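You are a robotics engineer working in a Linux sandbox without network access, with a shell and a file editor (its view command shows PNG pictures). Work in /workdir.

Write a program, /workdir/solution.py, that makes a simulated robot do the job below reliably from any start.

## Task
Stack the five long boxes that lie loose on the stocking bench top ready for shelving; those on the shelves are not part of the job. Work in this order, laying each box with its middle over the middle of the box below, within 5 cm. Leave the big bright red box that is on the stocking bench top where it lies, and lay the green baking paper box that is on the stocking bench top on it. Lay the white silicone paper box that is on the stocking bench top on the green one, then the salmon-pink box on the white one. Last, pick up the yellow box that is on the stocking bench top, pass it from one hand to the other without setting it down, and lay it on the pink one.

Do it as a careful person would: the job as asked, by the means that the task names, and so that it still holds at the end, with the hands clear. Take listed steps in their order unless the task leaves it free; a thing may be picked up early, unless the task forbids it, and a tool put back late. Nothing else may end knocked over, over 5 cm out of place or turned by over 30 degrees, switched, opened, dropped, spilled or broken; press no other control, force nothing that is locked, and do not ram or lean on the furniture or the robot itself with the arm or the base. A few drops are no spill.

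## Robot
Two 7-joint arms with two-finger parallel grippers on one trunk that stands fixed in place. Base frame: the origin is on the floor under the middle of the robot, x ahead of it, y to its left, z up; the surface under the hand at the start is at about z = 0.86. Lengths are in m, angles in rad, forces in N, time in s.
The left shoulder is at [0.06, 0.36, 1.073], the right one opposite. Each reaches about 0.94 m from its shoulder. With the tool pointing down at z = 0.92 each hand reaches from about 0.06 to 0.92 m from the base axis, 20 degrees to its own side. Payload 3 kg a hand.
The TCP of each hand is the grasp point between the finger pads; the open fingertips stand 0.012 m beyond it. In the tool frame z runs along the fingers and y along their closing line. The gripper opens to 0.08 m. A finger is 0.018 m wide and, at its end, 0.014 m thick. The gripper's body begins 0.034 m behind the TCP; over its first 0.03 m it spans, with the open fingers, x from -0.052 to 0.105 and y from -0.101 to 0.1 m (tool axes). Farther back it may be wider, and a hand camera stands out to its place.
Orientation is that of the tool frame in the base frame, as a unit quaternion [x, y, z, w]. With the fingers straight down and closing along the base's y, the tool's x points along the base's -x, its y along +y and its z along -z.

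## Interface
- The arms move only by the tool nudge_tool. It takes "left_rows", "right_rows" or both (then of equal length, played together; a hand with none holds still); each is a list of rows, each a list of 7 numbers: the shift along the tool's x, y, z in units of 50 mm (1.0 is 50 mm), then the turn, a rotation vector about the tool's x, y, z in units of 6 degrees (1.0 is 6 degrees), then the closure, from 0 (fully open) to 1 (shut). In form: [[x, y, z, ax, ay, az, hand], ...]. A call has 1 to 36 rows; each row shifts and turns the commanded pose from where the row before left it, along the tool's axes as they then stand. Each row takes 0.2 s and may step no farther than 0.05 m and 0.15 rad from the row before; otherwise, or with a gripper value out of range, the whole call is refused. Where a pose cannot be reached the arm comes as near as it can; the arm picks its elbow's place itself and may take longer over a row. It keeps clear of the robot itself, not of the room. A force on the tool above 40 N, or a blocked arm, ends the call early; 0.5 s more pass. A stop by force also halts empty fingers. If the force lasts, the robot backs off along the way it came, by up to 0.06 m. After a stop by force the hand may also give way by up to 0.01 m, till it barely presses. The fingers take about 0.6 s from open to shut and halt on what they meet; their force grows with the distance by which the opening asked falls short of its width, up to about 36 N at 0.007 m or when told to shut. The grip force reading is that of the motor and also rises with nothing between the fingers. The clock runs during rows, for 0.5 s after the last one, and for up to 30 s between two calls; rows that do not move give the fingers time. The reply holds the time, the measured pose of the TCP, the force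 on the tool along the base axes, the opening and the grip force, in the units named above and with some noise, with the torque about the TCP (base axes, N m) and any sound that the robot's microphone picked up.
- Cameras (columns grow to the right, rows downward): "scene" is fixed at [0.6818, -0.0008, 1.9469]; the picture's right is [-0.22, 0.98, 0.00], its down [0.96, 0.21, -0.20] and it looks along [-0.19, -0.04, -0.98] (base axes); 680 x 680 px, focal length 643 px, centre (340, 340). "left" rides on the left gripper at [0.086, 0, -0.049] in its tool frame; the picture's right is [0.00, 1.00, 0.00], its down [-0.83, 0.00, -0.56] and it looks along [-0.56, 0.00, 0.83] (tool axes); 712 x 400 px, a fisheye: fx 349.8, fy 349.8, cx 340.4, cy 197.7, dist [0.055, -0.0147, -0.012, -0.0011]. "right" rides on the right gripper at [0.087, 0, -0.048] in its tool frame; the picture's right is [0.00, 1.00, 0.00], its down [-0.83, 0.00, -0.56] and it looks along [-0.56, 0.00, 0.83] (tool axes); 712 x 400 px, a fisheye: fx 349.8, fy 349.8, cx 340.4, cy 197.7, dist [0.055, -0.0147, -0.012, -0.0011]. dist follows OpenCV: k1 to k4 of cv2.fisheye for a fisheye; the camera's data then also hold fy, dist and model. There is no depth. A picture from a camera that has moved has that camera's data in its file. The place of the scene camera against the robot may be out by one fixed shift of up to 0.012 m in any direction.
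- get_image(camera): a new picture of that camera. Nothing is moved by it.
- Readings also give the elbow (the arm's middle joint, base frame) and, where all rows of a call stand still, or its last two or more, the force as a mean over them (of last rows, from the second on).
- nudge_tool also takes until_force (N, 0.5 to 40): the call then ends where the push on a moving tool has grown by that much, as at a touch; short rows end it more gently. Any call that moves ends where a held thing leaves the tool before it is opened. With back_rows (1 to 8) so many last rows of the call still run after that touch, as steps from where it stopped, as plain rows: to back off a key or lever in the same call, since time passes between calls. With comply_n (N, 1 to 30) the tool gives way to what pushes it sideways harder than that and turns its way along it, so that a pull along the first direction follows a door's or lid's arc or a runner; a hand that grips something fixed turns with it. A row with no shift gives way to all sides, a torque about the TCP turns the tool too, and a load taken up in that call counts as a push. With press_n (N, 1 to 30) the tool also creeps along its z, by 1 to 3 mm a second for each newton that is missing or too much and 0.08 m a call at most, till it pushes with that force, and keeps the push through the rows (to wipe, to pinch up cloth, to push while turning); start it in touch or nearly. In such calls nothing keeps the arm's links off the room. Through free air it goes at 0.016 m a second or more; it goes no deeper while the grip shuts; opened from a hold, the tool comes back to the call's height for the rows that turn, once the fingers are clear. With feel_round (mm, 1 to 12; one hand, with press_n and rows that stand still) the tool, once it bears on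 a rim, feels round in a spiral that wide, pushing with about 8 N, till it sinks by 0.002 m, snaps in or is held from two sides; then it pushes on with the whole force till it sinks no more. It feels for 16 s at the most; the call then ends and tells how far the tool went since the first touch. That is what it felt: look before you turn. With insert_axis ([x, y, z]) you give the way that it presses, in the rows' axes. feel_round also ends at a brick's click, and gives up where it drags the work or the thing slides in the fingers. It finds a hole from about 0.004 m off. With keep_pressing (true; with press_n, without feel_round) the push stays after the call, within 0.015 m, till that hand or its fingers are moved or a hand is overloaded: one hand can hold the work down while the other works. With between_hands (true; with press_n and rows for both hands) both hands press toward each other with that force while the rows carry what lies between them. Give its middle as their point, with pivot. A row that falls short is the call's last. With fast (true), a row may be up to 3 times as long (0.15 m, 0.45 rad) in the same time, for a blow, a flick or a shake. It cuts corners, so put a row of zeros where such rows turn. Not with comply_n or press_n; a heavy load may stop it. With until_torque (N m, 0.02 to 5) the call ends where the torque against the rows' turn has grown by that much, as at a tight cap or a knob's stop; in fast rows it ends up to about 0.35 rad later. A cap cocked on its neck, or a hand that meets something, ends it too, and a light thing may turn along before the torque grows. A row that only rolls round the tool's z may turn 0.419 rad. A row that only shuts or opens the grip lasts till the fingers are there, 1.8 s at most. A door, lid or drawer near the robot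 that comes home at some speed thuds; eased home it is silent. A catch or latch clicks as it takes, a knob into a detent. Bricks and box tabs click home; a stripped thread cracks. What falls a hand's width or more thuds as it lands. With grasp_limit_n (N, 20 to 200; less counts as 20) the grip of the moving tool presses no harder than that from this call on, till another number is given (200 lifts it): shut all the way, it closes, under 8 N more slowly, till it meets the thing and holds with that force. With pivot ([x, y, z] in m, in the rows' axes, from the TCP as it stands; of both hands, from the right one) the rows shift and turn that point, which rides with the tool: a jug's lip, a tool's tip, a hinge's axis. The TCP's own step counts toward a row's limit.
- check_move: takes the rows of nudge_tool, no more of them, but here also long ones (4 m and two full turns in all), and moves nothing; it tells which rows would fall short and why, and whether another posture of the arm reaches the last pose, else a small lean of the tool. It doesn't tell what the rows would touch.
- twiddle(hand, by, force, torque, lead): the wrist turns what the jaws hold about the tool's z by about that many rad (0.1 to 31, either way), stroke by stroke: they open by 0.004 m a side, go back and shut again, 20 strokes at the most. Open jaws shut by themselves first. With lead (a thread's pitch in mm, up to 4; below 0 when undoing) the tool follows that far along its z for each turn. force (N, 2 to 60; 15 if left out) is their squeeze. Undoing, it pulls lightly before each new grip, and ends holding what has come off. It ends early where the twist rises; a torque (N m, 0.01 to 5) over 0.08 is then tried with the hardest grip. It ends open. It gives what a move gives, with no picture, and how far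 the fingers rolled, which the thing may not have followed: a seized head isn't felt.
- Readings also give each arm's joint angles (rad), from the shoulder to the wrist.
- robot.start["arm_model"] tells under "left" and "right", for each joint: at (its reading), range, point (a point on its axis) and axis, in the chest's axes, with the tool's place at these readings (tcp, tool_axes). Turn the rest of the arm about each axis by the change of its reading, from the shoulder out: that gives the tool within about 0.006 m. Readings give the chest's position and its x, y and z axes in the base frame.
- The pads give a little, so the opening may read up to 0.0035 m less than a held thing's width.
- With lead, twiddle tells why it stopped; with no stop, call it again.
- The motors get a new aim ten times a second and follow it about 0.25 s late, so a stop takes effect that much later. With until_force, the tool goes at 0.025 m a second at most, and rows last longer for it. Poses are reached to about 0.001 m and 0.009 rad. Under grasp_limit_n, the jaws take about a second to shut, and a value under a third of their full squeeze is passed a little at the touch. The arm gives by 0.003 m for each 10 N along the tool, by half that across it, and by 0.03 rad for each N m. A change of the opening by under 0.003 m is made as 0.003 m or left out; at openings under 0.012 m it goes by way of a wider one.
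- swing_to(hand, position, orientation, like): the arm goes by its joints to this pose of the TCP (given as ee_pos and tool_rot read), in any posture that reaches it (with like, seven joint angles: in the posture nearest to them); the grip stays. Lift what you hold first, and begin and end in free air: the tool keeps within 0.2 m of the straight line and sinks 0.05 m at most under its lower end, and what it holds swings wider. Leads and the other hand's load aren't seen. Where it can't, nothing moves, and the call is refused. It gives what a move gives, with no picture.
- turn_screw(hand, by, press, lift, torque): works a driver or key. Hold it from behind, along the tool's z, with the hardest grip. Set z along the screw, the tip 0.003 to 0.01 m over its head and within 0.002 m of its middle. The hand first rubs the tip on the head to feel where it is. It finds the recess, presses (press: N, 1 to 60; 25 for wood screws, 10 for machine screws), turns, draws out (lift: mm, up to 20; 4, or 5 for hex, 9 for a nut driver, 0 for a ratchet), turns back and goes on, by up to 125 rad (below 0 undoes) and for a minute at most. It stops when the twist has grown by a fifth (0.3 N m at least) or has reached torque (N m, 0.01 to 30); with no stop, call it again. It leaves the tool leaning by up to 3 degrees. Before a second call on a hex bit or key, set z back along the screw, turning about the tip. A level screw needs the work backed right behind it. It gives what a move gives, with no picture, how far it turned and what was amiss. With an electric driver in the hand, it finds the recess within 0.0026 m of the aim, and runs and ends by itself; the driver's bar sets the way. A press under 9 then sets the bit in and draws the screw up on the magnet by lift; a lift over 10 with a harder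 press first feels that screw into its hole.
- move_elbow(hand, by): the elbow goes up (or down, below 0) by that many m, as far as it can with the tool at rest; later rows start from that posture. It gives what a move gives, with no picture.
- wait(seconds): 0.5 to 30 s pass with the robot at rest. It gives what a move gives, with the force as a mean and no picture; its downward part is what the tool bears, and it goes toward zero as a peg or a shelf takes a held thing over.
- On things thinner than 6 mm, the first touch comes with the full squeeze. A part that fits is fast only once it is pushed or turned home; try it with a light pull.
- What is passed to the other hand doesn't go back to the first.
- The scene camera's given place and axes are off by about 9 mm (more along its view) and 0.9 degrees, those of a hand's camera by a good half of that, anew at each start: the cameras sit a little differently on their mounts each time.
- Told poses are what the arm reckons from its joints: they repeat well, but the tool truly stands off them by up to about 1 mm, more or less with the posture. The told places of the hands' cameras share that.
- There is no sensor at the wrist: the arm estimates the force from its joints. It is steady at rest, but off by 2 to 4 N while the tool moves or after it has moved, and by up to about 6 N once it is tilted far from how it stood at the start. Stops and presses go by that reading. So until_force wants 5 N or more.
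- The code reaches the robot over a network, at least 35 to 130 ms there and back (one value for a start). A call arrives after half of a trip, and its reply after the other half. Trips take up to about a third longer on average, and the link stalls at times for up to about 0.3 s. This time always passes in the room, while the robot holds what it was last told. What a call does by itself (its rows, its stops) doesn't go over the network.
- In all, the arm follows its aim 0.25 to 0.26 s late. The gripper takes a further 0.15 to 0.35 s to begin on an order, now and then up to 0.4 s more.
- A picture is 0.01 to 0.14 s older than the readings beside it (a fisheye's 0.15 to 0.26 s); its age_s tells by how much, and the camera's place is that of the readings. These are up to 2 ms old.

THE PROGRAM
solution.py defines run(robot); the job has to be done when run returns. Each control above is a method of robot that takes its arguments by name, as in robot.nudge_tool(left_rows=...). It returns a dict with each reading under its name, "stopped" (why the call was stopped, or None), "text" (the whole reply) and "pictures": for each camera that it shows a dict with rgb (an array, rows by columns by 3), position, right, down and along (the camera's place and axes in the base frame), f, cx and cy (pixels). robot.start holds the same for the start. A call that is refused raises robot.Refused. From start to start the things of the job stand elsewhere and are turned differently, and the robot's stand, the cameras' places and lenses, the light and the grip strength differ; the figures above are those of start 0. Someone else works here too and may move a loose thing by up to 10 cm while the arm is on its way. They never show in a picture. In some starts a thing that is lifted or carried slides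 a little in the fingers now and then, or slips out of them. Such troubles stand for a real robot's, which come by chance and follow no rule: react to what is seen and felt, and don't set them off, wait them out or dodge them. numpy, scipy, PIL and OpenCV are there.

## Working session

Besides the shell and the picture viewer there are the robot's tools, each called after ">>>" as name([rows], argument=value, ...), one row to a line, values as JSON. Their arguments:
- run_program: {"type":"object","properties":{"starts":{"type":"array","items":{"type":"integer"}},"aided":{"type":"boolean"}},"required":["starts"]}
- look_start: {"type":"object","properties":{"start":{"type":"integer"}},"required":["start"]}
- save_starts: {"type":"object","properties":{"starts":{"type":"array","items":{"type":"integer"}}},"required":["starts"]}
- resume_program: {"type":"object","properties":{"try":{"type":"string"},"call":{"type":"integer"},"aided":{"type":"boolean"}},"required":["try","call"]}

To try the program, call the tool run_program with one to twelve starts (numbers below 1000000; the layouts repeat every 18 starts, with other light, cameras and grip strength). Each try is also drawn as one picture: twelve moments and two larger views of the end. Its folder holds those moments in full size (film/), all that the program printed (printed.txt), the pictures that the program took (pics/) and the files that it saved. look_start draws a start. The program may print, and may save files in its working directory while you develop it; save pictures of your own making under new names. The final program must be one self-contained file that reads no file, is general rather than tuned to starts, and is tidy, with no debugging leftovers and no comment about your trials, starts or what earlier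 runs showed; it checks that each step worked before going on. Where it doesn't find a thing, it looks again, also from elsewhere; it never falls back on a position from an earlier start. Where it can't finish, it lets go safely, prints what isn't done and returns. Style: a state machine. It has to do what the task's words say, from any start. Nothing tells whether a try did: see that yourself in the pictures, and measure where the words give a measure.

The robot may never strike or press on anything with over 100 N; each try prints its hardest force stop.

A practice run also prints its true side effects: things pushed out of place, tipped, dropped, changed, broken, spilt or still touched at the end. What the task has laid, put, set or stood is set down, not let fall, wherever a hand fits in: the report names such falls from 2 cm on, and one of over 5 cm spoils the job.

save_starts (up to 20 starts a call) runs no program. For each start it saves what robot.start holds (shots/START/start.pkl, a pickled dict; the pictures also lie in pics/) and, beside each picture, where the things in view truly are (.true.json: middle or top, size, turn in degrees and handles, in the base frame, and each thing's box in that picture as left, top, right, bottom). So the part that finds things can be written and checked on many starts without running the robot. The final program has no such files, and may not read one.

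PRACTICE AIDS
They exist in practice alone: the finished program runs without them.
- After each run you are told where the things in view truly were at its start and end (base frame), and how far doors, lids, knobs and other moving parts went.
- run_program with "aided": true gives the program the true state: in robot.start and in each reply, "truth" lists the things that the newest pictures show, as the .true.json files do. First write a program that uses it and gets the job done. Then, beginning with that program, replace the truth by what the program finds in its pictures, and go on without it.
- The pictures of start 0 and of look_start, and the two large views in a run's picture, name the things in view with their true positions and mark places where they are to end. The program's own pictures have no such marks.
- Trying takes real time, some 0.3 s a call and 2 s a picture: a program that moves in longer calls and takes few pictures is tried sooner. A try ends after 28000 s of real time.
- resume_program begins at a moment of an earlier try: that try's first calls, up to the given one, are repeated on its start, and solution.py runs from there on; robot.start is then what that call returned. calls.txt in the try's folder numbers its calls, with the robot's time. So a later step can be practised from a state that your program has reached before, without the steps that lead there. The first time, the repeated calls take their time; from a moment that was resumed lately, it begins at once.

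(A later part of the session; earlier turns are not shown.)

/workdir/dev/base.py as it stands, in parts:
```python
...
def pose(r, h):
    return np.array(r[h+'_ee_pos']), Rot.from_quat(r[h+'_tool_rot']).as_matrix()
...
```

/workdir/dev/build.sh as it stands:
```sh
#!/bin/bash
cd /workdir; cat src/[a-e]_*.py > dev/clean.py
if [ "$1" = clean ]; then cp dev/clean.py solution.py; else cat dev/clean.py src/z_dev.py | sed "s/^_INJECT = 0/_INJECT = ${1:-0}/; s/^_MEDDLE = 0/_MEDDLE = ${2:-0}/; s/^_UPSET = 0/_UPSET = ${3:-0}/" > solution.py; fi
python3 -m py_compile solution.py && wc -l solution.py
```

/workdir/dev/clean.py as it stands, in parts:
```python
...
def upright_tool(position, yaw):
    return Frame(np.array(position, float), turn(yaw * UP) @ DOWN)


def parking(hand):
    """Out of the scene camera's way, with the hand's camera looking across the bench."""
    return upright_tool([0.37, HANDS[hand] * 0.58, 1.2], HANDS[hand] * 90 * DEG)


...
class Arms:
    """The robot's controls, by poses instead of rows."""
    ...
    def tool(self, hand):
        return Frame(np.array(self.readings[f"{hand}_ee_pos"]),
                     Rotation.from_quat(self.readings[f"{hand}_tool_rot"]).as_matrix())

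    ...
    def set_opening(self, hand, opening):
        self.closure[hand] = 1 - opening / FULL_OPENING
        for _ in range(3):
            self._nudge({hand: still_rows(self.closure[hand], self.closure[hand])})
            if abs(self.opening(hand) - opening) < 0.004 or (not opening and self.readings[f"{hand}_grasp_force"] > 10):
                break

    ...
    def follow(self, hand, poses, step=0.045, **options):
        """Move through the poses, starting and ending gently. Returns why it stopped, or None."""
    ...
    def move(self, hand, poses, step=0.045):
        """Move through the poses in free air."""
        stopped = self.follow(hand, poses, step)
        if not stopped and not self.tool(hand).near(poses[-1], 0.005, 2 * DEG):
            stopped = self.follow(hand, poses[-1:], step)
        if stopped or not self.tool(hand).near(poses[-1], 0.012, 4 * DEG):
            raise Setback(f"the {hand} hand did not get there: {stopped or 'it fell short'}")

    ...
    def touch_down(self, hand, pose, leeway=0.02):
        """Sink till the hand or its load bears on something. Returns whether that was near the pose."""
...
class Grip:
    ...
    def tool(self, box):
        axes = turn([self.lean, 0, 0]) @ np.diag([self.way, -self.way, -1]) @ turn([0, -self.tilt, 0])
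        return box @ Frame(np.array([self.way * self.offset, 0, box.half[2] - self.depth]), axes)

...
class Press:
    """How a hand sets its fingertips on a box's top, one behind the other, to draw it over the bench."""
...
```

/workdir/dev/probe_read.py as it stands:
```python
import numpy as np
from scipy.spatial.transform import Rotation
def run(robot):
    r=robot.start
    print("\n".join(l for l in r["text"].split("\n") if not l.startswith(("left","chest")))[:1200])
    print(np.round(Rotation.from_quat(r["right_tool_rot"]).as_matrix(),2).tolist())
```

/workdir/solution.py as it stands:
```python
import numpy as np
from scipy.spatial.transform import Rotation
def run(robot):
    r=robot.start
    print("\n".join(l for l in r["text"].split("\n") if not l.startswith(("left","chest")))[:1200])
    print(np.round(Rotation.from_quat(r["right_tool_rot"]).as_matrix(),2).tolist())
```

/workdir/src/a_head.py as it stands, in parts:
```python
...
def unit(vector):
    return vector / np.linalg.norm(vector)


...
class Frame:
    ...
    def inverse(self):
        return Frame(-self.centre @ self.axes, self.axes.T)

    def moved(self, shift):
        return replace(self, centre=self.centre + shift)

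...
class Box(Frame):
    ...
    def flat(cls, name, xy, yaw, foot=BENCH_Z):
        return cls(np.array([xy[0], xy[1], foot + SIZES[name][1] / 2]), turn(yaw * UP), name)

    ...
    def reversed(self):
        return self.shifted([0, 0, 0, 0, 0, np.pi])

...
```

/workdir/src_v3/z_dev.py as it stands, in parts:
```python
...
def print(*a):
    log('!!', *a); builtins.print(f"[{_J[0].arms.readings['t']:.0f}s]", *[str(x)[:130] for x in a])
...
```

>>> resume_program(try="050_start670021", call=170)

```text
start 670021: the program ran to its end; ended at 287 s after 0 calls; force stops 0; side effects: none; picture: runs/054_start670021/film.png
truly, at the start (base frame, m): baking paper box middle [0.397, -0.354, 0.889], turned -89.0 degrees; zip bag box middle [0.543, -0.29, 0.891], turned -90.0 degrees; silicone paper box middle [0.645, -0.387, 0.885], turned 101.0 degrees; kitchen foil box middle [0.655, 0.08, 0.888], turned -90.0 degrees; cling film box middle [0.444, 0.012, 0.885], turned -178.0 degrees; front carton flap middle [0.794, 0.055, 1.007], turned to 128.0 degrees (shut 0.0, open 150.0); right carton flap middle [0.905, -0.119, 1.01], turned to 112.0 degrees (shut 0.0, open 150.0); handle bag roll middle [0.879, 0.057, 0.935], turned -90.0 degrees; handle bag roll middle [0.852, 0.057, 0.89], turned -90.0 degrees; open carton middle [0.905, 0.055, 0.916], turned -90.0 degrees; handle bag roll middle [0.931, 0.055, 0.935], turned -90.0 degrees; delivery note middle [0.61, 0.27, 0.86], turned -94.0 degrees; rubber stamp middle [0.73, 0.265, 0.899], turned -82.0 degrees; left carton flap middle [0.905, 0.226, 1.011], turned to 108.0 degrees (shut 0.0, open 150.0); back carton flap middle [1.0, 0.055, 1.016], turned to 102.0 degrees (shut 0.0,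 open 150.0)
truly, at the end (base frame, m): baking paper box middle [0.542, -0.29, 0.951], turned -89.0 degrees; zip bag box middle [0.543, -0.29, 0.891], turned -90.0 degrees; silicone paper box middle [0.541, -0.294, 1.004], turned 90.0 degrees; kitchen foil box middle [0.541, -0.296, 1.057], turned -89.0 degrees; cling film box middle [0.418, -0.263, 0.885], turned -87.0 degrees; sponge middle [0.42, 0.55, 0.876]; ink pad middle [0.42, 0.4, 0.868], turned -90.0 degrees; kitchen scale middle [0.655, 0.605, 0.869], turned 0.0 degrees
truly, parts that move: front carton flap turns from 0 (shut) to 150 (open) degrees: 128 at the start, 128 to 128 on the way, 128 at the end; right carton flap turns from 0 (shut) to 150 (open) degrees: 112 at the start, 112 to 112 on the way, 112 at the end; left carton flap turns from 0 (shut) to 150 (open) degrees: 108 at the start, 108 to 108 on the way, 108 at the end; back carton flap turns from 0 (shut) to 150 (open) degrees: 102 at the start, 102 to 102 on the way, 102 at the end
t: 286.6
right_ee_pos: [0.4046, -0.2582, 1.0062]
right_tool_rot: [-0.03, 0.982, 0.009, 0.185]
right_contact_force: [-0.1, -0.3, -0.7]
right_mean force: [-0.22, -0.36, -0.69]
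right_ft_torque: [0.08, -0.22, -0.23]
right_gripper_width: 0.08
right_grasp_force: 0.1
right_joint angles: [0.597, -0.216, -0.166, 2.454, 2.84, -0.571, -2.546]
right_elbow: [0.0769, -0.365, 1.3991]
right joints allow a turn about the tool's z of: [4.538, -1.047]
[[-0.93, -0.06, 0.36], [-0.06, 1.0, 0.03], [-0.36, 0.01, -0.93]]
```

```bash
cd /workdir && dev/build.sh 0 0 0; cat dev/sum.py; ls dev
```

```text
2029 solution.py
import sys,glob,re
for d in sorted(glob.glob(f'/workdir/runs/{int(sys.argv[1]):03d}_*'),key=lambda d:int(d.split('start')[1])):
    if len(sys.argv)>2 and d.split('start')[1] not in sys.argv[2:]: continue
    L=open(d+'/log.txt').read().split('\n'); out=[]; worst={}; prev=''; n=0
    for l in L:
        k=l.split(' ')[0]
        for m in re.finditer(r'e\[(-?\d+),(-?\d+),(-?\d+),(-?[\d.]+),t(\d+)',l):
            v=[abs(float(x)) for x in m.groups()]; w=worst.setdefault(k,[0]*5); worst[k]=[max(a,b) for a,b in zip(w,v)]
        if k=='plan' and 'grip' in l:
            p=l.split(); g=re.search(r'grip\[(.*?)\]',l).group(1).replace(' ','').split(',')
            out.append(f"{p[4][0]}{p[5][0].upper()}{'>' if p[6]=='aside' else ''}"+('' if g[1:]==['0.0','0.023','0.08','0.0','0.0'] else '['+','.join(x.replace('0.0','.0') if len(x)>3 else x[:-2] for x in g[1:])+']'))
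        if k=='plan' and ' pull ' in l: p=l.split(); out.append(f"{p[4][0]}{p[5][0].upper()}~"+l.split(' pull ')[1].replace(' ','_'))
        if k=='sight' and prev=='grasp': out.append('(relook)')
        if (k=='!!' and 'are stacked' not in l and 'get there: injected' not in l and 'get there: stopped in' not in l) or 'MOVED' in l or 'FELL' in l or ('stop call' in l and 'as was asked' not in l) or 'Error' in l:
            n+=1
            if n<30 and "left the tool" not in l and "injected" not in l: out.append('\n      '+l.strip()[:170]+'\n     ')
        if k: prev=k
    print(d.split('/')[-1],' '.join(out))
    print('      err',' '.join(f"{k}:{'/'.join(f'{x:g}' for x in v[:4])}" for k,v in worst.items() if k in('survey','sight','grasp','pass_over','aim','verify')))
a.png
b.png
base.py
build.sh
c1.txt
c2.txt
c3.txt
c4.txt
clean.py
clean_old.py
col.py
col2.py
data.py
e1.py
edit1.py
edit10.py
edit2.py
edit3.py
edit4.py
edit5.py
edit6.py
edit7.py
edit8.py
edit9.py
insp.pkl
insp.py
list.py
m0.png
m1.png
m2.png
mont.py
montage.py
probe_pull.py
probe_read.py
reg_new.pkl
reg_old.pkl
replay.py
sag.pkl
sag28.pkl
sag30.pkl
slips049.png
solution_v2.py
solution_v3.py
sub.py
sum.py
t1.py
t15.py
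t_arm.py
t_band.py
t_carton.py
t_carton2.py
t_carton3.py
t_carton4.py
t_carton5.py
t_faces.py
t_fall.py
t_front.py
t_grips.py
t_held.py
t_hold.py
t_hold2.py
t_insp.py
t_insp2.py
t_insp3.py
t_insp4.py
t_moved.py
t_nocarton.py
t_notice.py
t_over.py
t_paper.py
t_plan.py
t_rate.py
t_reg.py
t_reg2.py
t_roll.py
t_sag.py
t_sag2.py
t_scene.py
t_side.py
t_slip.py
t_tip.py
t_why.py
t_x.py
x_roll.py
x_stroke.py
```

>>> run_program(starts=[77779], aided=true)

```text
start 77779: the program ran to its end; ended at 293 s after 172 calls; force stops 0; side effects: none; picture: runs/055_start77779/film.png
truly, at the start (base frame, m): baking paper box middle [0.413, -0.263, 0.889], turned -94.0 degrees; zip bag box middle [0.566, -0.36, 0.891], turned 94.0 degrees; silicone paper box middle [0.709, -0.268, 0.885], turned -87.0 degrees; kitchen foil box middle [0.705, 0.18, 0.888], turned -90.0 degrees; cling film box middle [0.467, 0.108, 0.885], turned 7.0 degrees; front carton flap middle [0.844, 0.155, 1.007], turned to 128.0 degrees (shut 0.0, open 150.0); delivery note middle [0.66, 0.37, 0.86], turned -94.0 degrees; rubber stamp middle [0.78, 0.365, 0.899], turned -82.0 degrees; handle bag roll middle [0.902, 0.157, 0.89], turned -90.0 degrees; handle bag roll middle [0.929, 0.157, 0.935], turned -90.0 degrees; right carton flap middle [0.955, -0.019, 1.01], turned to 112.0 degrees (shut 0.0, open 150.0); open carton middle [0.955, 0.155, 0.916], turned -90.0 degrees; left carton flap middle [0.955, 0.326, 1.011], turned to 108.0 degrees (shut 0.0, open 150.0); handle bag roll middle [0.955, 0.155, 0.89], turned -90.0 degrees; handle bag roll middle [0.981, 0.155, 0.935], turned -90.0 degrees; ink pad middle [0.47, 0.5, 0.868], turned -90.0 degrees
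truly, at the end (base frame, m): baking paper box middle [0.567, -0.361, 0.95], turned -86.0 degrees; zip bag box middle [0.566, -0.36, 0.891], turned 94.0 degrees; silicone paper box middle [0.567, -0.36, 1.004], turned -86.0 degrees; kitchen foil box middle [0.566, -0.358, 1.056], turned -86.0 degrees; cling film box middle [0.565, -0.35, 1.109], turned 94.0 degrees; sponge middle [0.47, 0.65, 0.876]; ink pad middle [0.47, 0.5, 0.868], turned -90.0 degrees
truly, parts that move: front carton flap turns from 0 (shut) to 150 (open) degrees: 128 at the start, 128 to 128 on the way, 128 at the end; right carton flap turns from 0 (shut) to 150 (open) degrees: 112 at the start, 112 to 112 on the way, 112 at the end; left carton flap turns from 0 (shut) to 150 (open) degrees: 108 at the start, 108 to 108 on the way, 108 at the end; clear key slides from 0 (shut) to 4 (open) mm: -0 at the start, -0 to -0 on the way, -0 at the end
[32s] Setback in lay: the right hand did not get there: stopped in row 6 (right hand): the held thing left the tool; the commanded pose 
[168s] Setback in aim: the right hand did not get there: stopped in row 26 (right hand): the held thing left the tool; the commanded pose
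[293s] The five boxes are stacked.
```

```bash
cd /workdir && sed -n 135,175p runs/050_start77779/calls.txt | tr '\n' ';'; echo; ls runs/050_start77779/pics | grep png | tail -32 | tr '\n' ' '; cat dev/probe_pull.py; cp dev/probe_read.py solution.py
```

```text
135 241.8 s nudge_tool;136 246.4 s nudge_tool;137 248.2 s nudge_tool;138 250.0 s nudge_tool;139 252.7 s nudge_tool;140 252.7 s get_image;141 258.8 s nudge_tool;142 258.9 s get_image;143 261.2 s nudge_tool;144 263.7 s nudge_tool;145 264.4 s nudge_tool;146 265.4 s nudge_tool;147 267.2 s nudge_tool;148 271.5 s nudge_tool;149 271.5 s get_image;150 277.5 s nudge_tool;151 277.6 s get_image;152 279.9 s nudge_tool;153 282.2 s nudge_tool;154 285.6 s nudge_tool;155 286.6 s nudge_tool;156 288.4 s nudge_tool;157 290.0 s nudge_tool;158 290.1 s get_image;159 293.9 s nudge_tool;160 294.0 s get_image;161 297.4 s nudge_tool;162 297.5 s get_image;163 303.2 s nudge_tool;164 303.3 s get_image;165 307.1 s nudge_tool;166 307.2 s get_image;167 309.6 s nudge_tool;168 309.7 s get_image;169 313.1 s nudge_tool;170 315.5 s nudge_tool;171 317.3 s nudge_tool;172 317.4 s get_image;173 317.5 s get_image;174 321.1 s nudge_tool;175 321.2 s get_image;
114_right.png 119_scene.png 120_right.png 122_scene.png 123_right.png 125_right.png 128_scene.png 132_right.png 136_left.png 138_left.png 143_scene.png 144_left.png 148_right.png 157_left.png 165_scene.png 167_right.png 175_scene.png 177_right.png 185_right.png 187_right.png 189_right.png 192_right.png 194_right.png 196_right.png 200_scene.png 201_right.png 203_scene.png 204_right.png 206_right.png 209_scene.png 213_right.png 215_scene.png 
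def run(robot):
    robot.start.setdefault("arm_model", None)
    arms = Arms(robot); hand='right'
    def show(tag):
        r=arms.readings
        print(tag, r['t'], r[hand+'_ee_pos'], r[hand+'_contact_force'], r['stopped'] and r['stopped'][:60], [(t['name'][:5],t['centre'],t['yaw'],t['tilt']) for t in r.get('truth') or [] if t['name'] in('baking paper box','zip bag box')])
    box=Box.flat('green',(0.471,-0.089),92*DEG)
    away=box.axes[:,1]
    tool=upright_tool(box.centre+(box.half[2]+0.012)*UP-0.008*away, box.yaw+90*DEG).shifted([0,0,0,0,-15*DEG,0])
    arms.move(hand,[tool.moved(0.25*UP),tool.moved(0.02*UP)]); show('above')
    print(arms.feel(hand,tool.moved(-0.012*UP),6,0.003)); show('touch')
    for i in range(2):
        arms.follow(hand,[arms.aims[hand].moved(0.045*away)],0.006,press_n=8); show('drag')
    arms.move(hand,[arms.aims[hand].moved(0.1*UP)],0.02); show('up')
```

View /workdir/runs/050_start77779/film.png

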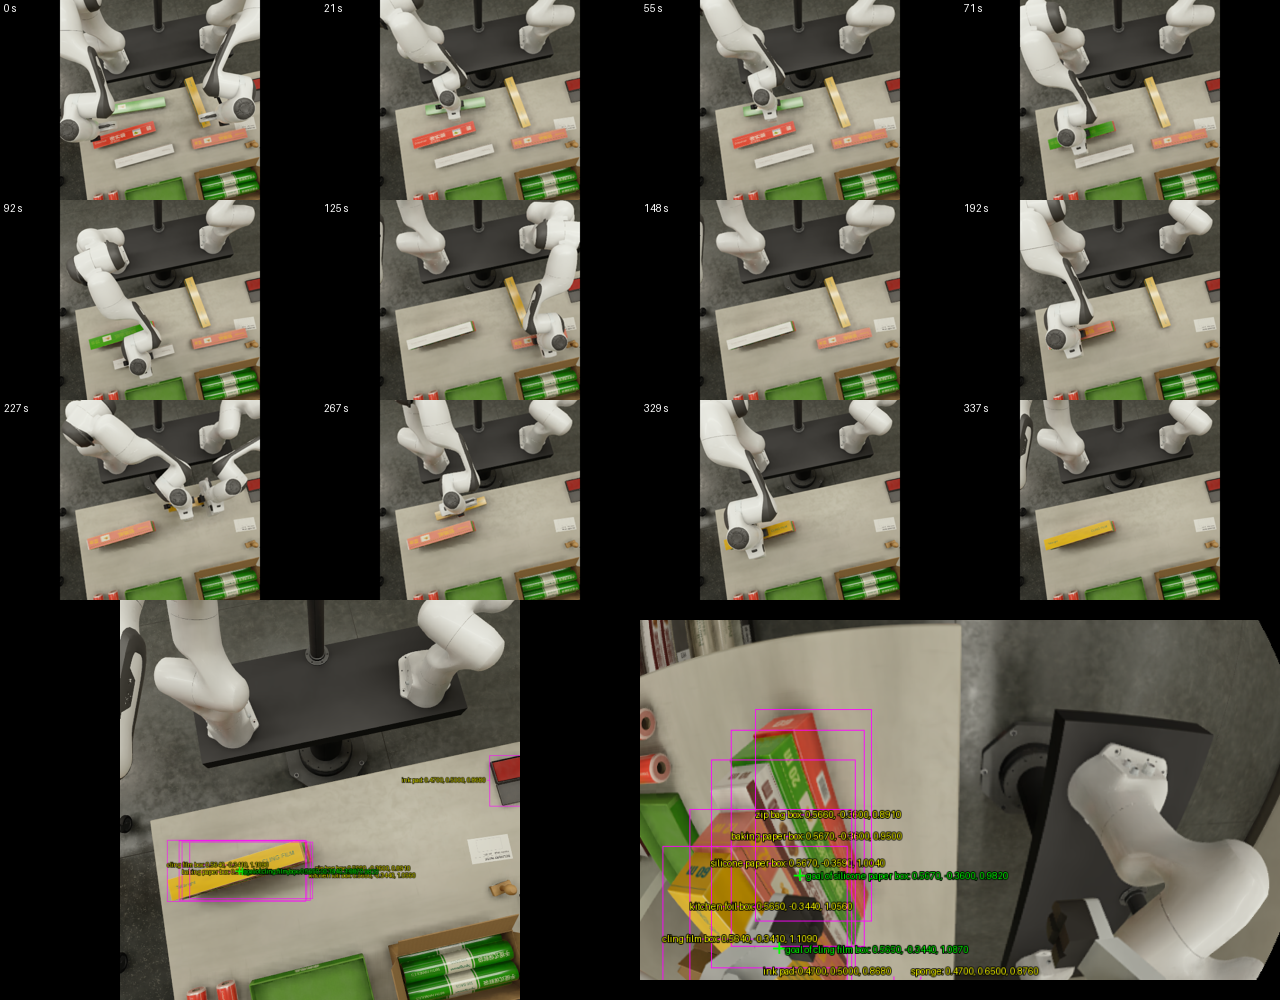

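>>> resume_program(try="050_start77779", call=144)

```text
start 77779: the program ran to its end; ended at 264 s after 0 calls; force stops 0; side effects: bench box is still touched; picture: runs/056_start77779/film.png
truly, at the start (base frame, m): baking paper box middle [0.413, -0.263, 0.889], turned -94.0 degrees; zip bag box middle [0.566, -0.36, 0.891], turned 94.0 degrees; silicone paper box middle [0.709, -0.268, 0.885], turned -87.0 degrees; kitchen foil box middle [0.705, 0.18, 0.888], turned -90.0 degrees; cling film box middle [0.467, 0.108, 0.885], turned 7.0 degrees; front carton flap middle [0.844, 0.155, 1.007], turned to 128.0 degrees (shut 0.0, open 150.0); delivery note middle [0.66, 0.37, 0.86], turned -94.0 degrees; rubber stamp middle [0.78, 0.365, 0.899], turned -82.0 degrees; handle bag roll middle [0.902, 0.157, 0.89], turned -90.0 degrees; handle bag roll middle [0.929, 0.157, 0.935], turned -90.0 degrees; right carton flap middle [0.955, -0.019, 1.01], turned to 112.0 degrees (shut 0.0, open 150.0); open carton middle [0.955, 0.155, 0.916], turned -90.0 degrees; left carton flap middle [0.955, 0.326, 1.011], turned to 108.0 degrees (shut 0.0, open 150.0); handle bag roll middle [0.955, 0.155, 0.89], turned -90.0 degrees; handle bag roll middle [0.981, 0.155, 0.935], turned -90.0 degrees; ink pad middle [0.47, 0.5, 0.868], turned -90.0 degrees
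truly, at the end (base frame, m): baking paper box middle [0.567, -0.36, 0.95], turned -86.0 degrees; zip bag box middle [0.566, -0.36, 0.891], turned 94.0 degrees; silicone paper box middle [0.567, -0.359, 1.004], turned -86.0 degrees; kitchen foil box middle [0.565, -0.344, 1.057], turned -86.0 degrees; cling film box middle [0.432, -0.235, 0.885], turned 96.0 degrees; sponge middle [0.47, 0.65, 0.876]; ink pad middle [0.47, 0.5, 0.868], turned -90.0 degrees
truly, parts that move: front carton flap turns from 0 (shut) to 150 (open) degrees: 128 at the start, 128 to 128 on the way, 128 at the end; right carton flap turns from 0 (shut) to 150 (open) degrees: 112 at the start, 112 to 112 on the way, 112 at the end; left carton flap turns from 0 (shut) to 150 (open) degrees: 108 at the start, 108 to 108 on the way, 108 at the end; clear key slides from 0 (shut) to 4 (open) mm: -0 at the start, -0 to -0 on the way, -0 at the end; back carton flap turns from 0 (shut) to 150 (open) degrees: 102 at the start, 102 to 102 on the way, 102 at the end
t: 263.7
right_ee_pos: [0.4413, -0.2328, 0.9221]
right_tool_rot: [-0.057, 0.998, 0.0, 0.002]
right_contact_force: [-0.5, 1.0, 1.8]
right_ft_torque: [0.02, 0.18, -0.09]
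right_gripper_width: 0.0798
right_grasp_force: 0.0
right_joint angles: [-0.674, -0.318, 1.058, 2.69, 0.459, 0.661, -0.122]
right_elbow: [0.0581, -0.2659, 1.3861]
right joints allow a turn about the tool's z of: [2.618, -3.665]
stopped in row 9 (right hand): the force on the tool changed by as much as was asked; the commanded pose now lies on the row's line, as far along as the tool got
[[-0.99, -0.11, 0.0], [-0.11, 0.99, 0.0], [-0.0, -0.0, -1.0]]
```

>>> resume_program(try="050_start77779", call=145)

```text
start 77779: the program ran to its end; ended at 264 s after 0 calls; force stops 1, the hardest at 40 N; side effects: none; picture: runs/057_start77779/film.png
truly, at the start (base frame, m): baking paper box middle [0.413, -0.263, 0.889], turned -94.0 degrees; zip bag box middle [0.566, -0.36, 0.891], turned 94.0 degrees; silicone paper box middle [0.709, -0.268, 0.885], turned -87.0 degrees; kitchen foil box middle [0.705, 0.18, 0.888], turned -90.0 degrees; cling film box middle [0.467, 0.108, 0.885], turned 7.0 degrees; front carton flap middle [0.844, 0.155, 1.007], turned to 128.0 degrees (shut 0.0, open 150.0); delivery note middle [0.66, 0.37, 0.86], turned -94.0 degrees; rubber stamp middle [0.78, 0.365, 0.899], turned -82.0 degrees; handle bag roll middle [0.902, 0.157, 0.89], turned -90.0 degrees; handle bag roll middle [0.929, 0.157, 0.935], turned -90.0 degrees; right carton flap middle [0.955, -0.019, 1.01], turned to 112.0 degrees (shut 0.0, open 150.0); open carton middle [0.955, 0.155, 0.916], turned -90.0 degrees; left carton flap middle [0.955, 0.326, 1.011], turned to 108.0 degrees (shut 0.0, open 150.0); handle bag roll middle [0.955, 0.155, 0.89], turned -90.0 degrees; handle bag roll middle [0.981, 0.155, 0.935], turned -90.0 degrees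; ink pad middle [0.47, 0.5, 0.868], turned -90.0 degrees
truly, at the end (base frame, m): baking paper box middle [0.567, -0.36, 0.95], turned -86.0 degrees; zip bag box middle [0.566, -0.36, 0.891], turned 94.0 degrees; silicone paper box middle [0.567, -0.359, 1.004], turned -86.0 degrees; kitchen foil box middle [0.565, -0.344, 1.057], turned -86.0 degrees; cling film box middle [0.432, -0.235, 0.885], turned 96.0 degrees; sponge middle [0.47, 0.65, 0.876]; ink pad middle [0.47, 0.5, 0.868], turned -90.0 degrees
truly, parts that move: front carton flap turns from 0 (shut) to 150 (open) degrees: 128 at the start, 128 to 128 on the way, 128 at the end; right carton flap turns from 0 (shut) to 150 (open) degrees: 112 at the start, 112 to 112 on the way, 112 at the end; left carton flap turns from 0 (shut) to 150 (open) degrees: 108 at the start, 108 to 108 on the way, 108 at the end
t: 264.4
right_ee_pos: [0.4419, -0.2324, 0.9224]
right_tool_rot: [-0.057, 0.998, 0.0, 0.001]
right_contact_force: [-0.6, 0.9, -0.8]
right_ft_torque: [-0.09, 0.16, -0.13]
right_gripper_width: 0.0798
right_grasp_force: 0.0
right_joint angles: [-0.674, -0.318, 1.058, 2.688, 0.459, 0.661, -0.12]
right_elbow: [0.0581, -0.2659, 1.3861]
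right joints allow a turn about the tool's z of: [2.618, -3.665]
stops so far: 1, the hardest at 40 N
stopped in row 1 (right hand): the force on the tool passed its limit at 40 N (the readings are from after the stop); the commanded pose is now the measured one
[[-0.99, -0.11, 0.0], [-0.11, 0.99, 0.0], [-0.0, -0.0, -1.0]]
```

```bash
cd /workdir && cat > dev/probe_pull2.py <<'E'

def run(robot):
    arms = Arms(robot); hand='right'
    def show(tag):
        r=arms.readings
        t=[(np.round(t['centre'],3).tolist(),t['yaw'],t['tilt']) for t in r.get('truth') or [] if t['name'] in('cling film box',)]
        print(tag, r['t'], r[hand+'_ee_pos'], r[hand+'_contact_force'], r['stopped'] and r['stopped'][11:75], t)
    base=arms.tool(hand); out=unit(base.axes[:,0]*[1,1,0])
    s=arms.follow(hand,[arms.aims[hand].moved(0.02*out)],0.006,press_n=8); show('first')
    sign=1
    for variant in ['press']*6+['plain']*6:
        here=arms.tool(hand); tool=replace(base,centre=np.r_[here.centre[:2],0.922])
        arms.move(hand,[tool.moved(0.015*UP)],0.03)
        ok=arms.touch_down(hand,tool); show(' touch')
        if variant=='press':
            arms.follow(hand,[arms.aims[hand].moved(sign*0.03*out)],0.006,press_n=8)
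        else:
            a=arms.aims[hand].moved(-0.003*UP)
            arms.follow(hand,[a,a.moved(sign*0.03*out)],0.006)
        show(variant); sign=-sign
    arms.move(hand,[arms.tool(hand).moved(0.05*UP)],0.03)
E
cat src/[a-e]_*.py dev/probe_pull2.py > solution.py
```

```text
(no output)
```

>>> resume_program(try="050_start77779", call=144, aided=true)

```text
start 77779: the program ran to its end; ended at 337 s after 38 calls; force stops 3, the hardest at 40 N; side effects: none; picture: runs/058_start77779/film.png
truly, at the start (base frame, m): baking paper box middle [0.413, -0.263, 0.889], turned -94.0 degrees; zip bag box middle [0.566, -0.36, 0.891], turned 94.0 degrees; silicone paper box middle [0.709, -0.268, 0.885], turned -87.0 degrees; kitchen foil box middle [0.705, 0.18, 0.888], turned -90.0 degrees; cling film box middle [0.467, 0.108, 0.885], turned 7.0 degrees; front carton flap middle [0.844, 0.155, 1.007], turned to 128.0 degrees (shut 0.0, open 150.0); delivery note middle [0.66, 0.37, 0.86], turned -94.0 degrees; rubber stamp middle [0.78, 0.365, 0.899], turned -82.0 degrees; handle bag roll middle [0.902, 0.157, 0.89], turned -90.0 degrees; handle bag roll middle [0.929, 0.157, 0.935], turned -90.0 degrees; right carton flap middle [0.955, -0.019, 1.01], turned to 112.0 degrees (shut 0.0, open 150.0); open carton middle [0.955, 0.155, 0.916], turned -90.0 degrees; left carton flap middle [0.955, 0.326, 1.011], turned to 108.0 degrees (shut 0.0, open 150.0); handle bag roll middle [0.955, 0.155, 0.89], turned -90.0 degrees; handle bag roll middle [0.981, 0.155, 0.935], turned -90.0 degrees; ink pad middle [0.47, 0.5, 0.868], turned -90.0 degrees
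truly, at the end (base frame, m): baking paper box middle [0.569, -0.36, 0.95], turned -87.0 degrees; zip bag box middle [0.566, -0.36, 0.891], turned 94.0 degrees; silicone paper box middle [0.569, -0.358, 1.004], turned -87.0 degrees; kitchen foil box middle [0.567, -0.344, 1.057], turned -87.0 degrees; cling film box middle [0.464, -0.232, 0.885], turned 95.0 degrees; sponge middle [0.47, 0.65, 0.876]; ink pad middle [0.47, 0.5, 0.868], turned -90.0 degrees
truly, parts that move: front carton flap turns from 0 (shut) to 150 (open) degrees: 128 at the start, 128 to 128 on the way, 128 at the end; right carton flap turns from 0 (shut) to 150 (open) degrees: 112 at the start, 112 to 112 on the way, 112 at the end; left carton flap turns from 0 (shut) to 150 (open) degrees: 108 at the start, 108 to 108 on the way, 108 at the end
 the force on the tool changed by as much as  [([0.434, -0.235, 0.885], 96.0, 0)]
press 280.9 [0.4429, -0.2316, 0.922] [2.6, 0.4, 0.2] row 3 (right hand): the force on the tool passed its limit at 40 [([0.433, -0.235, 0.885], 96.0, 0)]
 touch 284.6 [0.4432, -0.2321, 0.922] [0.8, 1.3, -0.9] row 8 (right hand): the force on the tool changed by as much as  [([0.433, -0.235, 0.885], 96.0, 0)]
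press 287.0 [0.4728, -0.2281, 0.9215] [-3.0, 1.0, 8.4] None [([0.462, -0.231, 0.885], 95.0, 0)]
 touch 290.4 [0.4729, -0.2278, 0.922] [-0.7, 1.2, 0.0] row 7 (right hand): the force on the tool changed by as much as  [([0.463, -0.231, 0.885], 95.0, 0)]
press 292.8 [0.4449, -0.2314, 0.9215] [4.8, 1.1, 8.1] None [([0.436, -0.234, 0.885], 95.0, 0)]
 touch 296.2 [0.4445, -0.2314, 0.9221] [0.1, 2.9, -0.6] row 7 (right hand): the force on the tool changed by as much as  [([0.435, -0.234, 0.885], 95.0, 0)]
press 298.6 [0.4746, -0.2278, 0.9215] [-3.5, 0.9, 9.3] None [([0.464, -0.23, 0.885], 97.0, 0)]
 touch 301.9 [0.475, -0.2279, 0.922] [-0.2, 1.2, -1.5] row 7 (right hand): the force on the tool changed by as much as  [([0.464, -0.23, 0.885], 97.0, 0)]
plain 304.3 [0.447, -0.2317, 0.9217] [4.6, 0.4, 5.8] None [([0.438, -0.234, 0.885], 96.0, 0)]
 touch 308.1 [0.4467, -0.2316, 0.9219] [0.2, 0.7, 0.5] row 9 (right hand): the force on the tool changed by as much as  [([0.436, -0.234, 0.885], 96.0, 0)]
plain 310.4 [0.4767, -0.2283, 0.9218] [-5.4, 0.2, 10.7] None [([0.465, -0.231, 0.885], 97.0, 0)]
 touch 314.2 [0.4772, -0.2281, 0.922] [1.2, 0.9, -0.2] row 9 (right hand): the force on the tool changed by as much as  [([0.465, -0.231, 0.885], 97.0, 0)]
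plain 316.6 [0.4492, -0.2318, 0.9216] [4.0, 2.2, 6.1] None [([0.438, -0.235, 0.885], 97.0, 0)]
 touch 320.3 [0.4497, -0.2317, 0.9219] [1.0, 1.6, 0.9] row 9 (right hand): the force on the tool changed by as much as  [([0.438, -0.235, 0.885], 97.0, 0)]
plain 322.7 [0.4785, -0.2282, 0.9214] [-5.0, 0.0, 10.7] None [([0.467, -0.231, 0.885], 95.0, 0)]
 touch 326.4 [0.4786, -0.2285, 0.922] [-0.7, 0.8, 0.8] row 9 (right hand): the force on the tool changed by as much as  [([0.467, -0.231, 0.885], 95.0, 0)]
plain 328.8 [0.4509, -0.2319, 0.9217] [2.9, 0.5, 6.7] None [([0.439, -0.234, 0.885], 96.0, 0)]
 touch 332.5 [0.4509, -0.2323, 0.922] [-0.1, 1.0, 0.8] row 8 (right hand): the force on the tool changed by as much as  [([0.438, -0.235, 0.885], 96.0, 0)]
plain 335.4 [0.4802, -0.2288, 0.9218] [-5.3, 0.3, 6.8] None [([0.464, -0.232, 0.885], 95.0, 0)]
```

```bash
cd /workdir && head -c 1500 runs/058_start77779/printed.txt; cat > dev/probe_pull2.py <<'E'

def run(robot):
    arms = Arms(robot); hand='right'
    base=arms.tool(hand); out=unit(base.axes[:,0]*[1,1,0])
    res={}
    sign=1
    for variant in (['press','press','plain','plain'])*12:
        here=arms.tool(hand); tool=replace(base,centre=np.r_[here.centre[:2],0.922])
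        arms.move(hand,[tool.moved(0.015*UP)],0.03)
        ok=arms.touch_down(hand,tool)
        goal=base.centre+(0.015 if sign>0 else 0.0)*out; shift=(goal-arms.aims[hand].centre)*[1,1,0]
        if variant=='press':
            s=arms.follow(hand,[arms.aims[hand].moved(shift)],0.006,press_n=8)
        else:
            a=arms.aims[hand].moved(-0.003*UP)
            s=arms.follow(hand,[a,a.moved(shift)],0.006)
        res.setdefault(variant,[]).append('STOP'+s[14:17] if s else round(arms.readings[hand+'_contact_force'][2]))
        sign=-sign
    arms.move(hand,[arms.tool(hand).moved(0.05*UP)],0.03)
    for k,v in res.items(): print(k,v)
E
cat src/[a-e]_*.py dev/probe_pull2.py > solution.py
```

```text
first 264.4 [0.4419, -0.2325, 0.9224] [-0.6, 0.9, -0.8] row 1 (right hand): the force on the tool passed its limit at 40 [([0.432, -0.235, 0.885], 96.0, 0)]
 touch 268.1 [0.4417, -0.2327, 0.9221] [0.3, 0.1, 0.7] row 9 (right hand): the force on the tool changed by as much as  [([0.432, -0.235, 0.885], 96.0, 0)]
press 270.5 [0.4139, -0.2359, 0.9218] [3.3, 0.9, 8.0] None [([0.406, -0.238, 0.885], 96.0, 0)]
 touch 273.9 [0.4136, -0.2359, 0.9218] [-1.1, 0.6, 3.0] row 8 (right hand): the force on the tool passed its limit at 40 [([0.405, -0.238, 0.885], 96.0, 0)]
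press 276.3 [0.4432, -0.2323, 0.9214] [-4.5, 0.8, 8.9] None [([0.434, -0.235, 0.885], 96.0, 0)]
 touch 279.9 [0.4433, -0.2315, 0.9219] [-1.0, 1.1, 2.6] row 8 (right hand): the force on the tool changed by as much as  [([0.434, -0.235, 0.885], 96.0, 0)]
press 280.9 [0.4429, -0.2316, 0.922] [2.6, 0.4, 0.2] row 3 (right hand): the force on the tool passed its limit at 40 [([0.433, -0.235, 0.885], 96.0, 0)]
 touch 284.6 [0.4432, -0.2321, 0.922] [0.8, 1.3, -0.9] row 8 (right hand): the force on the tool changed by as much as  [([0.433, -0.235, 0.885], 96.0, 0)]
press 287.0 [0.4728, -0.2281, 0.9215] [-3.0, 1.0, 8.4] None [([0.462, -0.231, 0.885], 95.0, 0)]
 touch 290.4 [0.4729, -0.2278, 0.922] [-0.7, 1.2, 0.0] row 7 (right hand): the force on the tool changed by as much as  [([0.463, -0.231, 0.885], 95.0, 0)]
press 292.8 [0.4449, -0.2314, 0.9215] [4.8, 1.1, 8.1] None [([0.436, -0.234, 0.885], 95.0, 0)]
 touch 296.2 [0.4445, -0.
```

>>> resume_program(try="050_start77779", call=144)

```text
start 77779: the program ran to its end; ended at 569 s after 145 calls; force stops 7, the hardest at 40 N; side effects: none; picture: runs/059_start77779/film.png
truly, at the start (base frame, m): baking paper box middle [0.413, -0.263, 0.889], turned -94.0 degrees; zip bag box middle [0.566, -0.36, 0.891], turned 94.0 degrees; silicone paper box middle [0.709, -0.268, 0.885], turned -87.0 degrees; kitchen foil box middle [0.705, 0.18, 0.888], turned -90.0 degrees; cling film box middle [0.467, 0.108, 0.885], turned 7.0 degrees; front carton flap middle [0.844, 0.155, 1.007], turned to 128.0 degrees (shut 0.0, open 150.0); delivery note middle [0.66, 0.37, 0.86], turned -94.0 degrees; rubber stamp middle [0.78, 0.365, 0.899], turned -82.0 degrees; handle bag roll middle [0.902, 0.157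, 0.89], turned -90.0 degrees; handle bag roll middle [0.929, 0.157, 0.935], turned -90.0 degrees; right carton flap middle [0.955, -0.019, 1.01], turned to 112.0 degrees (shut 0.0, open 150.0); open carton middle [0.955, 0.155, 0.916], turned -90.0 degrees; left carton flap middle [0.955, 0.326, 1.011], turned to 108.0 degrees (shut 0.0, open 150.0); handle bag roll middle [0.955, 0.155, 0.89], turned -90.0 degrees; handle bag roll middle [0.981, 0.155, 0.935], turned -90.0 degrees; ink pad middle [0.47, 0.5, 0.868], turned -90.0 degrees
truly, at the end (base frame, m): baking paper box middle [0.567, -0.36, 0.95], turned -86.0 degrees; zip bag box middle [0.566, -0.36, 0.891], turned 94.0 degrees; silicone paper box middle [0.567, -0.359, 1.004], turned -86.0 degrees; kitchen foil box middle [0.565, -0.344, 1.057], turned -86.0 degrees; cling film box middle [0.391, -0.241, 0.885], turned 96.0 degrees; sponge middle [0.47, 0.65, 0.876]; ink pad middle [0.47, 0.5, 0.868], turned -90.0 degrees
truly, parts that move: front carton flap turns from 0 (shut) to 150 (open) degrees: 128 at the start, 128 to 128 on the way, 128 at the end; right carton flap turns from 0 (shut) to 150 (open) degrees: 112 at the start, 112 to 112 on the way, 112 at the end; left carton flap turns from 0 (shut) to 150 (open) degrees: 108 at the start, 108 to 108 on the way, 108 at the end; right cupboard door turns from 0 (shut) to 105 (open) degrees: 0 at the start, 0 to 0 on the way, 0 at the end
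press [7, 8, 8, 'STOP 4 ', 7, 8, 7, 8, 'STOP 3 ', 8, 6, 1, 0, 1, -2, 0, 0, -1, -1, -1, -1, 0, -1, 0]
plain [6, 6, 6, 10, 4, 9, 9, 'STOP 4 ', 6, 7, -2, -1, 0, 0, -2, -1, -2, -1, -1, -2, -2, -3, -1, -2]
```

```bash
cd /workdir && cat > dev/probe_pull2.py <<'E'

def run(robot):
    arms = Arms(robot); hand='right'
    res={}; stops=[]
    nudge=arms._nudge
    def counted(*a,**k):
        s=nudge(*a,**k)
        if s and 'passed its limit' in s: stops.append('T' if 'until_force' in k else 'P')
        return s
    arms._nudge=counted
    def box():
        arms.readings=robot.wait(seconds=0.5)
        t=[t for t in arms.readings['truth'] if t['name']=='cling film box'][0]
        return Box.flat('yellow',t['centre'],t['yaw']*DEG)
    arms.move(hand,[arms.tool(hand).moved(0.03*UP)],0.03)
    for tilt,opening in [(0,0.08),(8,0.08),(15,0.08),(0,0.03),(8,0.03)]*2:
        arms.set_opening(hand,opening)
        for i in range(8):
            b=box(); b=b if b.axes[1,0]>0 else b.reversed()
            tool=Press(1,0,tilt*DEG).tool(b)
            arms.move(hand,[tool.moved(0.015*UP)],0.03); stops.clear()
            arms.touch_down(hand,tool)
            shift=b.axes[:,1]*(0.015 if b.centre[0]>0.435 else -0.015)
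            arms.follow(hand,[arms.aims[hand].moved(shift)],0.006,press_n=8)
            res.setdefault((tilt,opening),[]).append(''.join(stops) or '.')
            arms.move(hand,[arms.tool(hand).moved(0.015*UP)],0.03)
    for k,v in res.items(): print(k,' '.join(v))
E
cat src/[a-e]_*.py dev/probe_pull2.py > solution.py
```

```text
(no output)
```

>>> resume_program(try="050_start77779", call=144, aided=true)

```text
start 77779: the program crashed; ended at 344 s after 53 calls; force stops 4, the hardest at 40 N; side effects: bench box is still touched; picture: runs/060_start77779/film.png
truly, at the start (base frame, m): baking paper box middle [0.413, -0.263, 0.889], turned -94.0 degrees; zip bag box middle [0.566, -0.36, 0.891], turned 94.0 degrees; silicone paper box middle [0.709, -0.268, 0.885], turned -87.0 degrees; kitchen foil box middle [0.705, 0.18, 0.888], turned -90.0 degrees; cling film box middle [0.467, 0.108, 0.885], turned 7.0 degrees; front carton flap middle [0.844, 0.155, 1.007], turned to 128.0 degrees (shut 0.0, open 150.0); delivery note middle [0.66, 0.37, 0.86], turned -94.0 degrees; rubber stamp middle [0.78, 0.365, 0.899], turned -82.0 degrees; handle bag roll middle [0.902, 0.157, 0.89], turned -90.0 degrees; handle bag roll middle [0.929, 0.157, 0.935], turned -90.0 degrees; right carton flap middle [0.955, -0.019, 1.01], turned to 112.0 degrees (shut 0.0, open 150.0); open carton middle [0.955, 0.155, 0.916], turned -90.0 degrees; left carton flap middle [0.955, 0.326, 1.011], turned to 108.0 degrees (shut 0.0, open 150.0); handle bag roll middle [0.955, 0.155, 0.89], turned -90.0 degrees; handle bag roll middle [0.981, 0.155, 0.935], turned -90.0 degrees; ink pad middle [0.47, 0.5, 0.868], turned -90.0 degrees
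truly, at the end (base frame, m): baking paper box middle [0.567, -0.36, 0.95], turned -86.0 degrees; zip bag box middle [0.566, -0.36, 0.891], turned 94.0 degrees; silicone paper box middle [0.567, -0.359, 1.004], turned -86.0 degrees; kitchen foil box middle [0.565, -0.344, 1.057], turned -86.0 degrees; cling film box middle [0.425, -0.235, 0.885], turned 94.0 degrees; sponge middle [0.47, 0.65, 0.876]; ink pad middle [0.47, 0.5, 0.868], turned -90.0 degrees
truly, parts that move: front carton flap turns from 0 (shut) to 150 (open) degrees: 128 at the start, 128 to 128 on the way, 128 at the end; right carton flap turns from 0 (shut) to 150 (open) degrees: 112 at the start, 112 to 112 on the way, 112 at the end; left carton flap turns from 0 (shut) to 150 (open) degrees: 108 at the start, 108 to 108 on the way, 108 at the end
Traceback (most recent call last):
  File "solution.py", line 1926, in run
    arms.move(hand,[arms.tool(hand).moved(0.015*UP)],0.03)
    ~~~~~~~~~^^^^^^^^^^^^^^^^^^^^^^^^^^^^^^^^^^^^^^^^^^^^^
  File "solution.py", line 841, in move
    raise Setback(f"the {hand} hand did not get there: {stopped or 'it fell short'}")
<run_path>.Setback: the right hand did not get there: stopped in row 2 (right hand): the force on the tool passed its limit at 40 N (the readings are from after the stop); the commanded pose is now the measured one
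```

```bash
cd /workdir && sed -i 's/arms.move(hand,\[arms.tool(hand).moved(0.015\*UP)\],0.03)/arms.follow(hand,[arms.tool(hand).moved(0.015*UP)],0.03) and arms.follow(hand,[arms.tool(hand).moved(0.015*UP)],0.03)/; s/arms.move(hand,\[tool.moved(0.015\*UP)\],0.03); stops/arms.follow(hand,[tool.moved(0.015*UP)],0.03); stops/' dev/probe_pull2.py && cat src/[a-e]_*.py dev/probe_pull2.py > solution.py && tail -14 solution.py
```

```text
        return Box.flat('yellow',t['centre'],t['yaw']*DEG)
    arms.move(hand,[arms.tool(hand).moved(0.03*UP)],0.03)
    for tilt,opening in [(0,0.08),(8,0.08),(15,0.08),(0,0.03),(8,0.03)]*2:
        arms.set_opening(hand,opening)
        for i in range(8):
            b=box(); b=b if b.axes[1,0]>0 else b.reversed()
            tool=Press(1,0,tilt*DEG).tool(b)
            arms.follow(hand,[tool.moved(0.015*UP)],0.03); stops.clear()
            arms.touch_down(hand,tool)
            shift=b.axes[:,1]*(0.015 if b.centre[0]>0.435 else -0.015)
            arms.follow(hand,[arms.aims[hand].moved(shift)],0.006,press_n=8)
            res.setdefault((tilt,opening),[]).append(''.join(stops) or '.')
            arms.follow(hand,[arms.tool(hand).moved(0.015*UP)],0.03) and arms.follow(hand,[arms.tool(hand).moved(0.015*UP)],0.03)
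    for k,v in res.items(): print(k,' '.join(v))
```

>>> resume_program(try="050_start77779", call=144, aided=true)

```text
start 77779: the program ran to its end; ended at 906 s after 417 calls; force stops 36, the hardest at 40 N; side effects: none; picture: runs/061_start77779/film.png
truly, at the start (base frame, m): baking paper box middle [0.413, -0.263, 0.889], turned -94.0 degrees; zip bag box middle [0.566, -0.36, 0.891], turned 94.0 degrees; silicone paper box middle [0.709, -0.268, 0.885], turned -87.0 degrees; kitchen foil box middle [0.705, 0.18, 0.888], turned -90.0 degrees; cling film box middle [0.467, 0.108, 0.885], turned 7.0 degrees; front carton flap middle [0.844, 0.155, 1.007], turned to 128.0 degrees (shut 0.0, open 150.0); delivery note middle [0.66, 0.37, 0.86], turned -94.0 degrees; rubber stamp middle [0.78, 0.365, 0.899], turned -82.0 degrees; handle bag roll middle [0.902, 0.157, 0.89], turned -90.0 degrees; handle bag roll middle [0.929, 0.157, 0.935], turned -90.0 degrees; right carton flap middle [0.955, -0.019, 1.01], turned to 112.0 degrees (shut 0.0, open 150.0); open carton middle [0.955, 0.155, 0.916], turned -90.0 degrees; left carton flap middle [0.955, 0.326, 1.011], turned to 108.0 degrees (shut 0.0, open 150.0); handle bag roll middle [0.955, 0.155, 0.89], turned -90.0 degrees; handle bag roll middle [0.981, 0.155, 0.935], turned -90.0 degrees; ink pad middle [0.47, 0.5, 0.868], turned -90.0 degrees
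truly, at the end (base frame, m): baking paper box middle [0.567, -0.36, 0.95], turned -86.0 degrees; zip bag box middle [0.566, -0.36, 0.891], turned 94.0 degrees; silicone paper box middle [0.567, -0.359, 1.004], turned -86.0 degrees; kitchen foil box middle [0.565, -0.344, 1.057], turned -86.0 degrees; cling film box middle [0.44, -0.232, 0.884], turned 98.0 degrees; sponge middle [0.47, 0.65, 0.876]; ink pad middle [0.47, 0.5, 0.868], turned -90.0 degrees
truly, parts that move: front carton flap turns from 0 (shut) to 150 (open) degrees: 128 at the start, 128 to 128 on the way, 128 at the end; right carton flap turns from 0 (shut) to 150 (open) degrees: 112 at the start, 112 to 112 on the way, 112 at the end; left carton flap turns from 0 (shut) to 150 (open) degrees: 108 at the start, 108 to 108 on the way, 108 at the end
(0, 0.08) . . . . . . . . . . . . . . . .
(8, 0.08) P P . TP . TP . P P . . T P P . TP
(15, 0.08) P . . P . . P P . T . . . P . .
(0, 0.03) . . . . . . . . . . . . . . . .
(8, 0.03) . . . . . T P . T P P . . P TP TP
```

```bash
cd /workdir && cat > dev/probe_chk.py <<'E'

def rows_for(pose, poses):
    rows=[]
    for after in poses:
        change = pose.inverse() @ after
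        rotation = Rotation.from_matrix(change.axes).as_rotvec()
        rows.append([*map(float, np.r_[change.centre / 0.05, rotation / (6 * DEG)]), 0.0]); pose=after
    return rows
def run(robot):
    arms = Arms(robot); hand='right'
    box=Box.flat('yellow',(0.478,-0.299),93*DEG)
    for n,tilt in enumerate((36,28,21,15)):
        tool=Press(1,0,tilt*DEG).tool(box); shift=np.array([-0.06,0.036,0])
        here=arms.tool(hand)
        poses=[tool.moved((here.centre[2]-tool.centre[2])*UP),tool,tool.moved(shift),tool.moved(shift+0.05*UP),upright_tool(tool.centre+shift+0.22*UP,tool.yaw),parking(hand)]
        r=robot.check_move(right_rows=rows_for(here,poses))
        if not n: print({k:(v if k!='text' else '') for k,v in r.items() if k not in('pictures','arm_model')})
        print(tilt, r['text'][:700])
E
cat src/[a-e]_*.py dev/probe_chk.py > solution.py
```

```text
(no output)
```

>>> resume_program(try="050_start670021", call=157)

```text
start 670021: the program ran to its end; ended at 266 s after 4 calls; force stops 0; side effects: none; picture: runs/062_start670021/film.png
truly, at the start (base frame, m): baking paper box middle [0.397, -0.354, 0.889], turned -89.0 degrees; zip bag box middle [0.543, -0.29, 0.891], turned -90.0 degrees; silicone paper box middle [0.645, -0.387, 0.885], turned 101.0 degrees; kitchen foil box middle [0.655, 0.08, 0.888], turned -90.0 degrees; cling film box middle [0.444, 0.012, 0.885], turned -178.0 degrees; front carton flap middle [0.794, 0.055, 1.007], turned to 128.0 degrees (shut 0.0, open 150.0); right carton flap middle [0.905, -0.119, 1.01], turned to 112.0 degrees (shut 0.0, open 150.0); handle bag roll middle [0.879, 0.057, 0.935], turned -90.0 degrees; handle bag roll middle [0.852, 0.057, 0.89], turned -90.0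 degrees; open carton middle [0.905, 0.055, 0.916], turned -90.0 degrees; handle bag roll middle [0.931, 0.055, 0.935], turned -90.0 degrees; delivery note middle [0.61, 0.27, 0.86], turned -94.0 degrees; rubber stamp middle [0.73, 0.265, 0.899], turned -82.0 degrees; left carton flap middle [0.905, 0.226, 1.011], turned to 108.0 degrees (shut 0.0, open 150.0); back carton flap middle [1.0, 0.055, 1.016], turned to 102.0 degrees (shut 0.0, open 150.0)
truly, at the end (base frame, m): baking paper box middle [0.542, -0.29, 0.951], turned -89.0 degrees; zip bag box middle [0.543, -0.29, 0.891], turned -90.0 degrees; silicone paper box middle [0.541, -0.294, 1.004], turned 90.0 degrees; kitchen foil box middle [0.541, -0.296, 1.057], turned -89.0 degrees; cling film box middle [0.478, -0.299, 0.885], turned -87.0 degrees; sponge middle [0.42, 0.55, 0.876]; ink pad middle [0.42, 0.4, 0.868], turned -90.0 degrees; kitchen scale middle [0.655, 0.605, 0.869], turned 0.0 degrees
truly, parts that move: front carton flap turns from 0 (shut) to 150 (open) degrees: 128 at the start, 128 to 128 on the way, 128 at the end; right carton flap turns from 0 (shut) to 150 (open) degrees: 112 at the start, 112 to 112 on the way, 112 at the end; left carton flap turns from 0 (shut) to 150 (open) degrees: 108 at the start, 108 to 108 on the way, 108 at the end; back carton flap turns from 0 (shut) to 150 (open) degrees: 102 at the start, 102 to 102 on the way, 102 at the end
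{'stopped': None, 'text': '', 'every row is in reach': ''}
36 every row is in reach
28 every row is in reach
21 every row is in reach
15 every row is in reach
```

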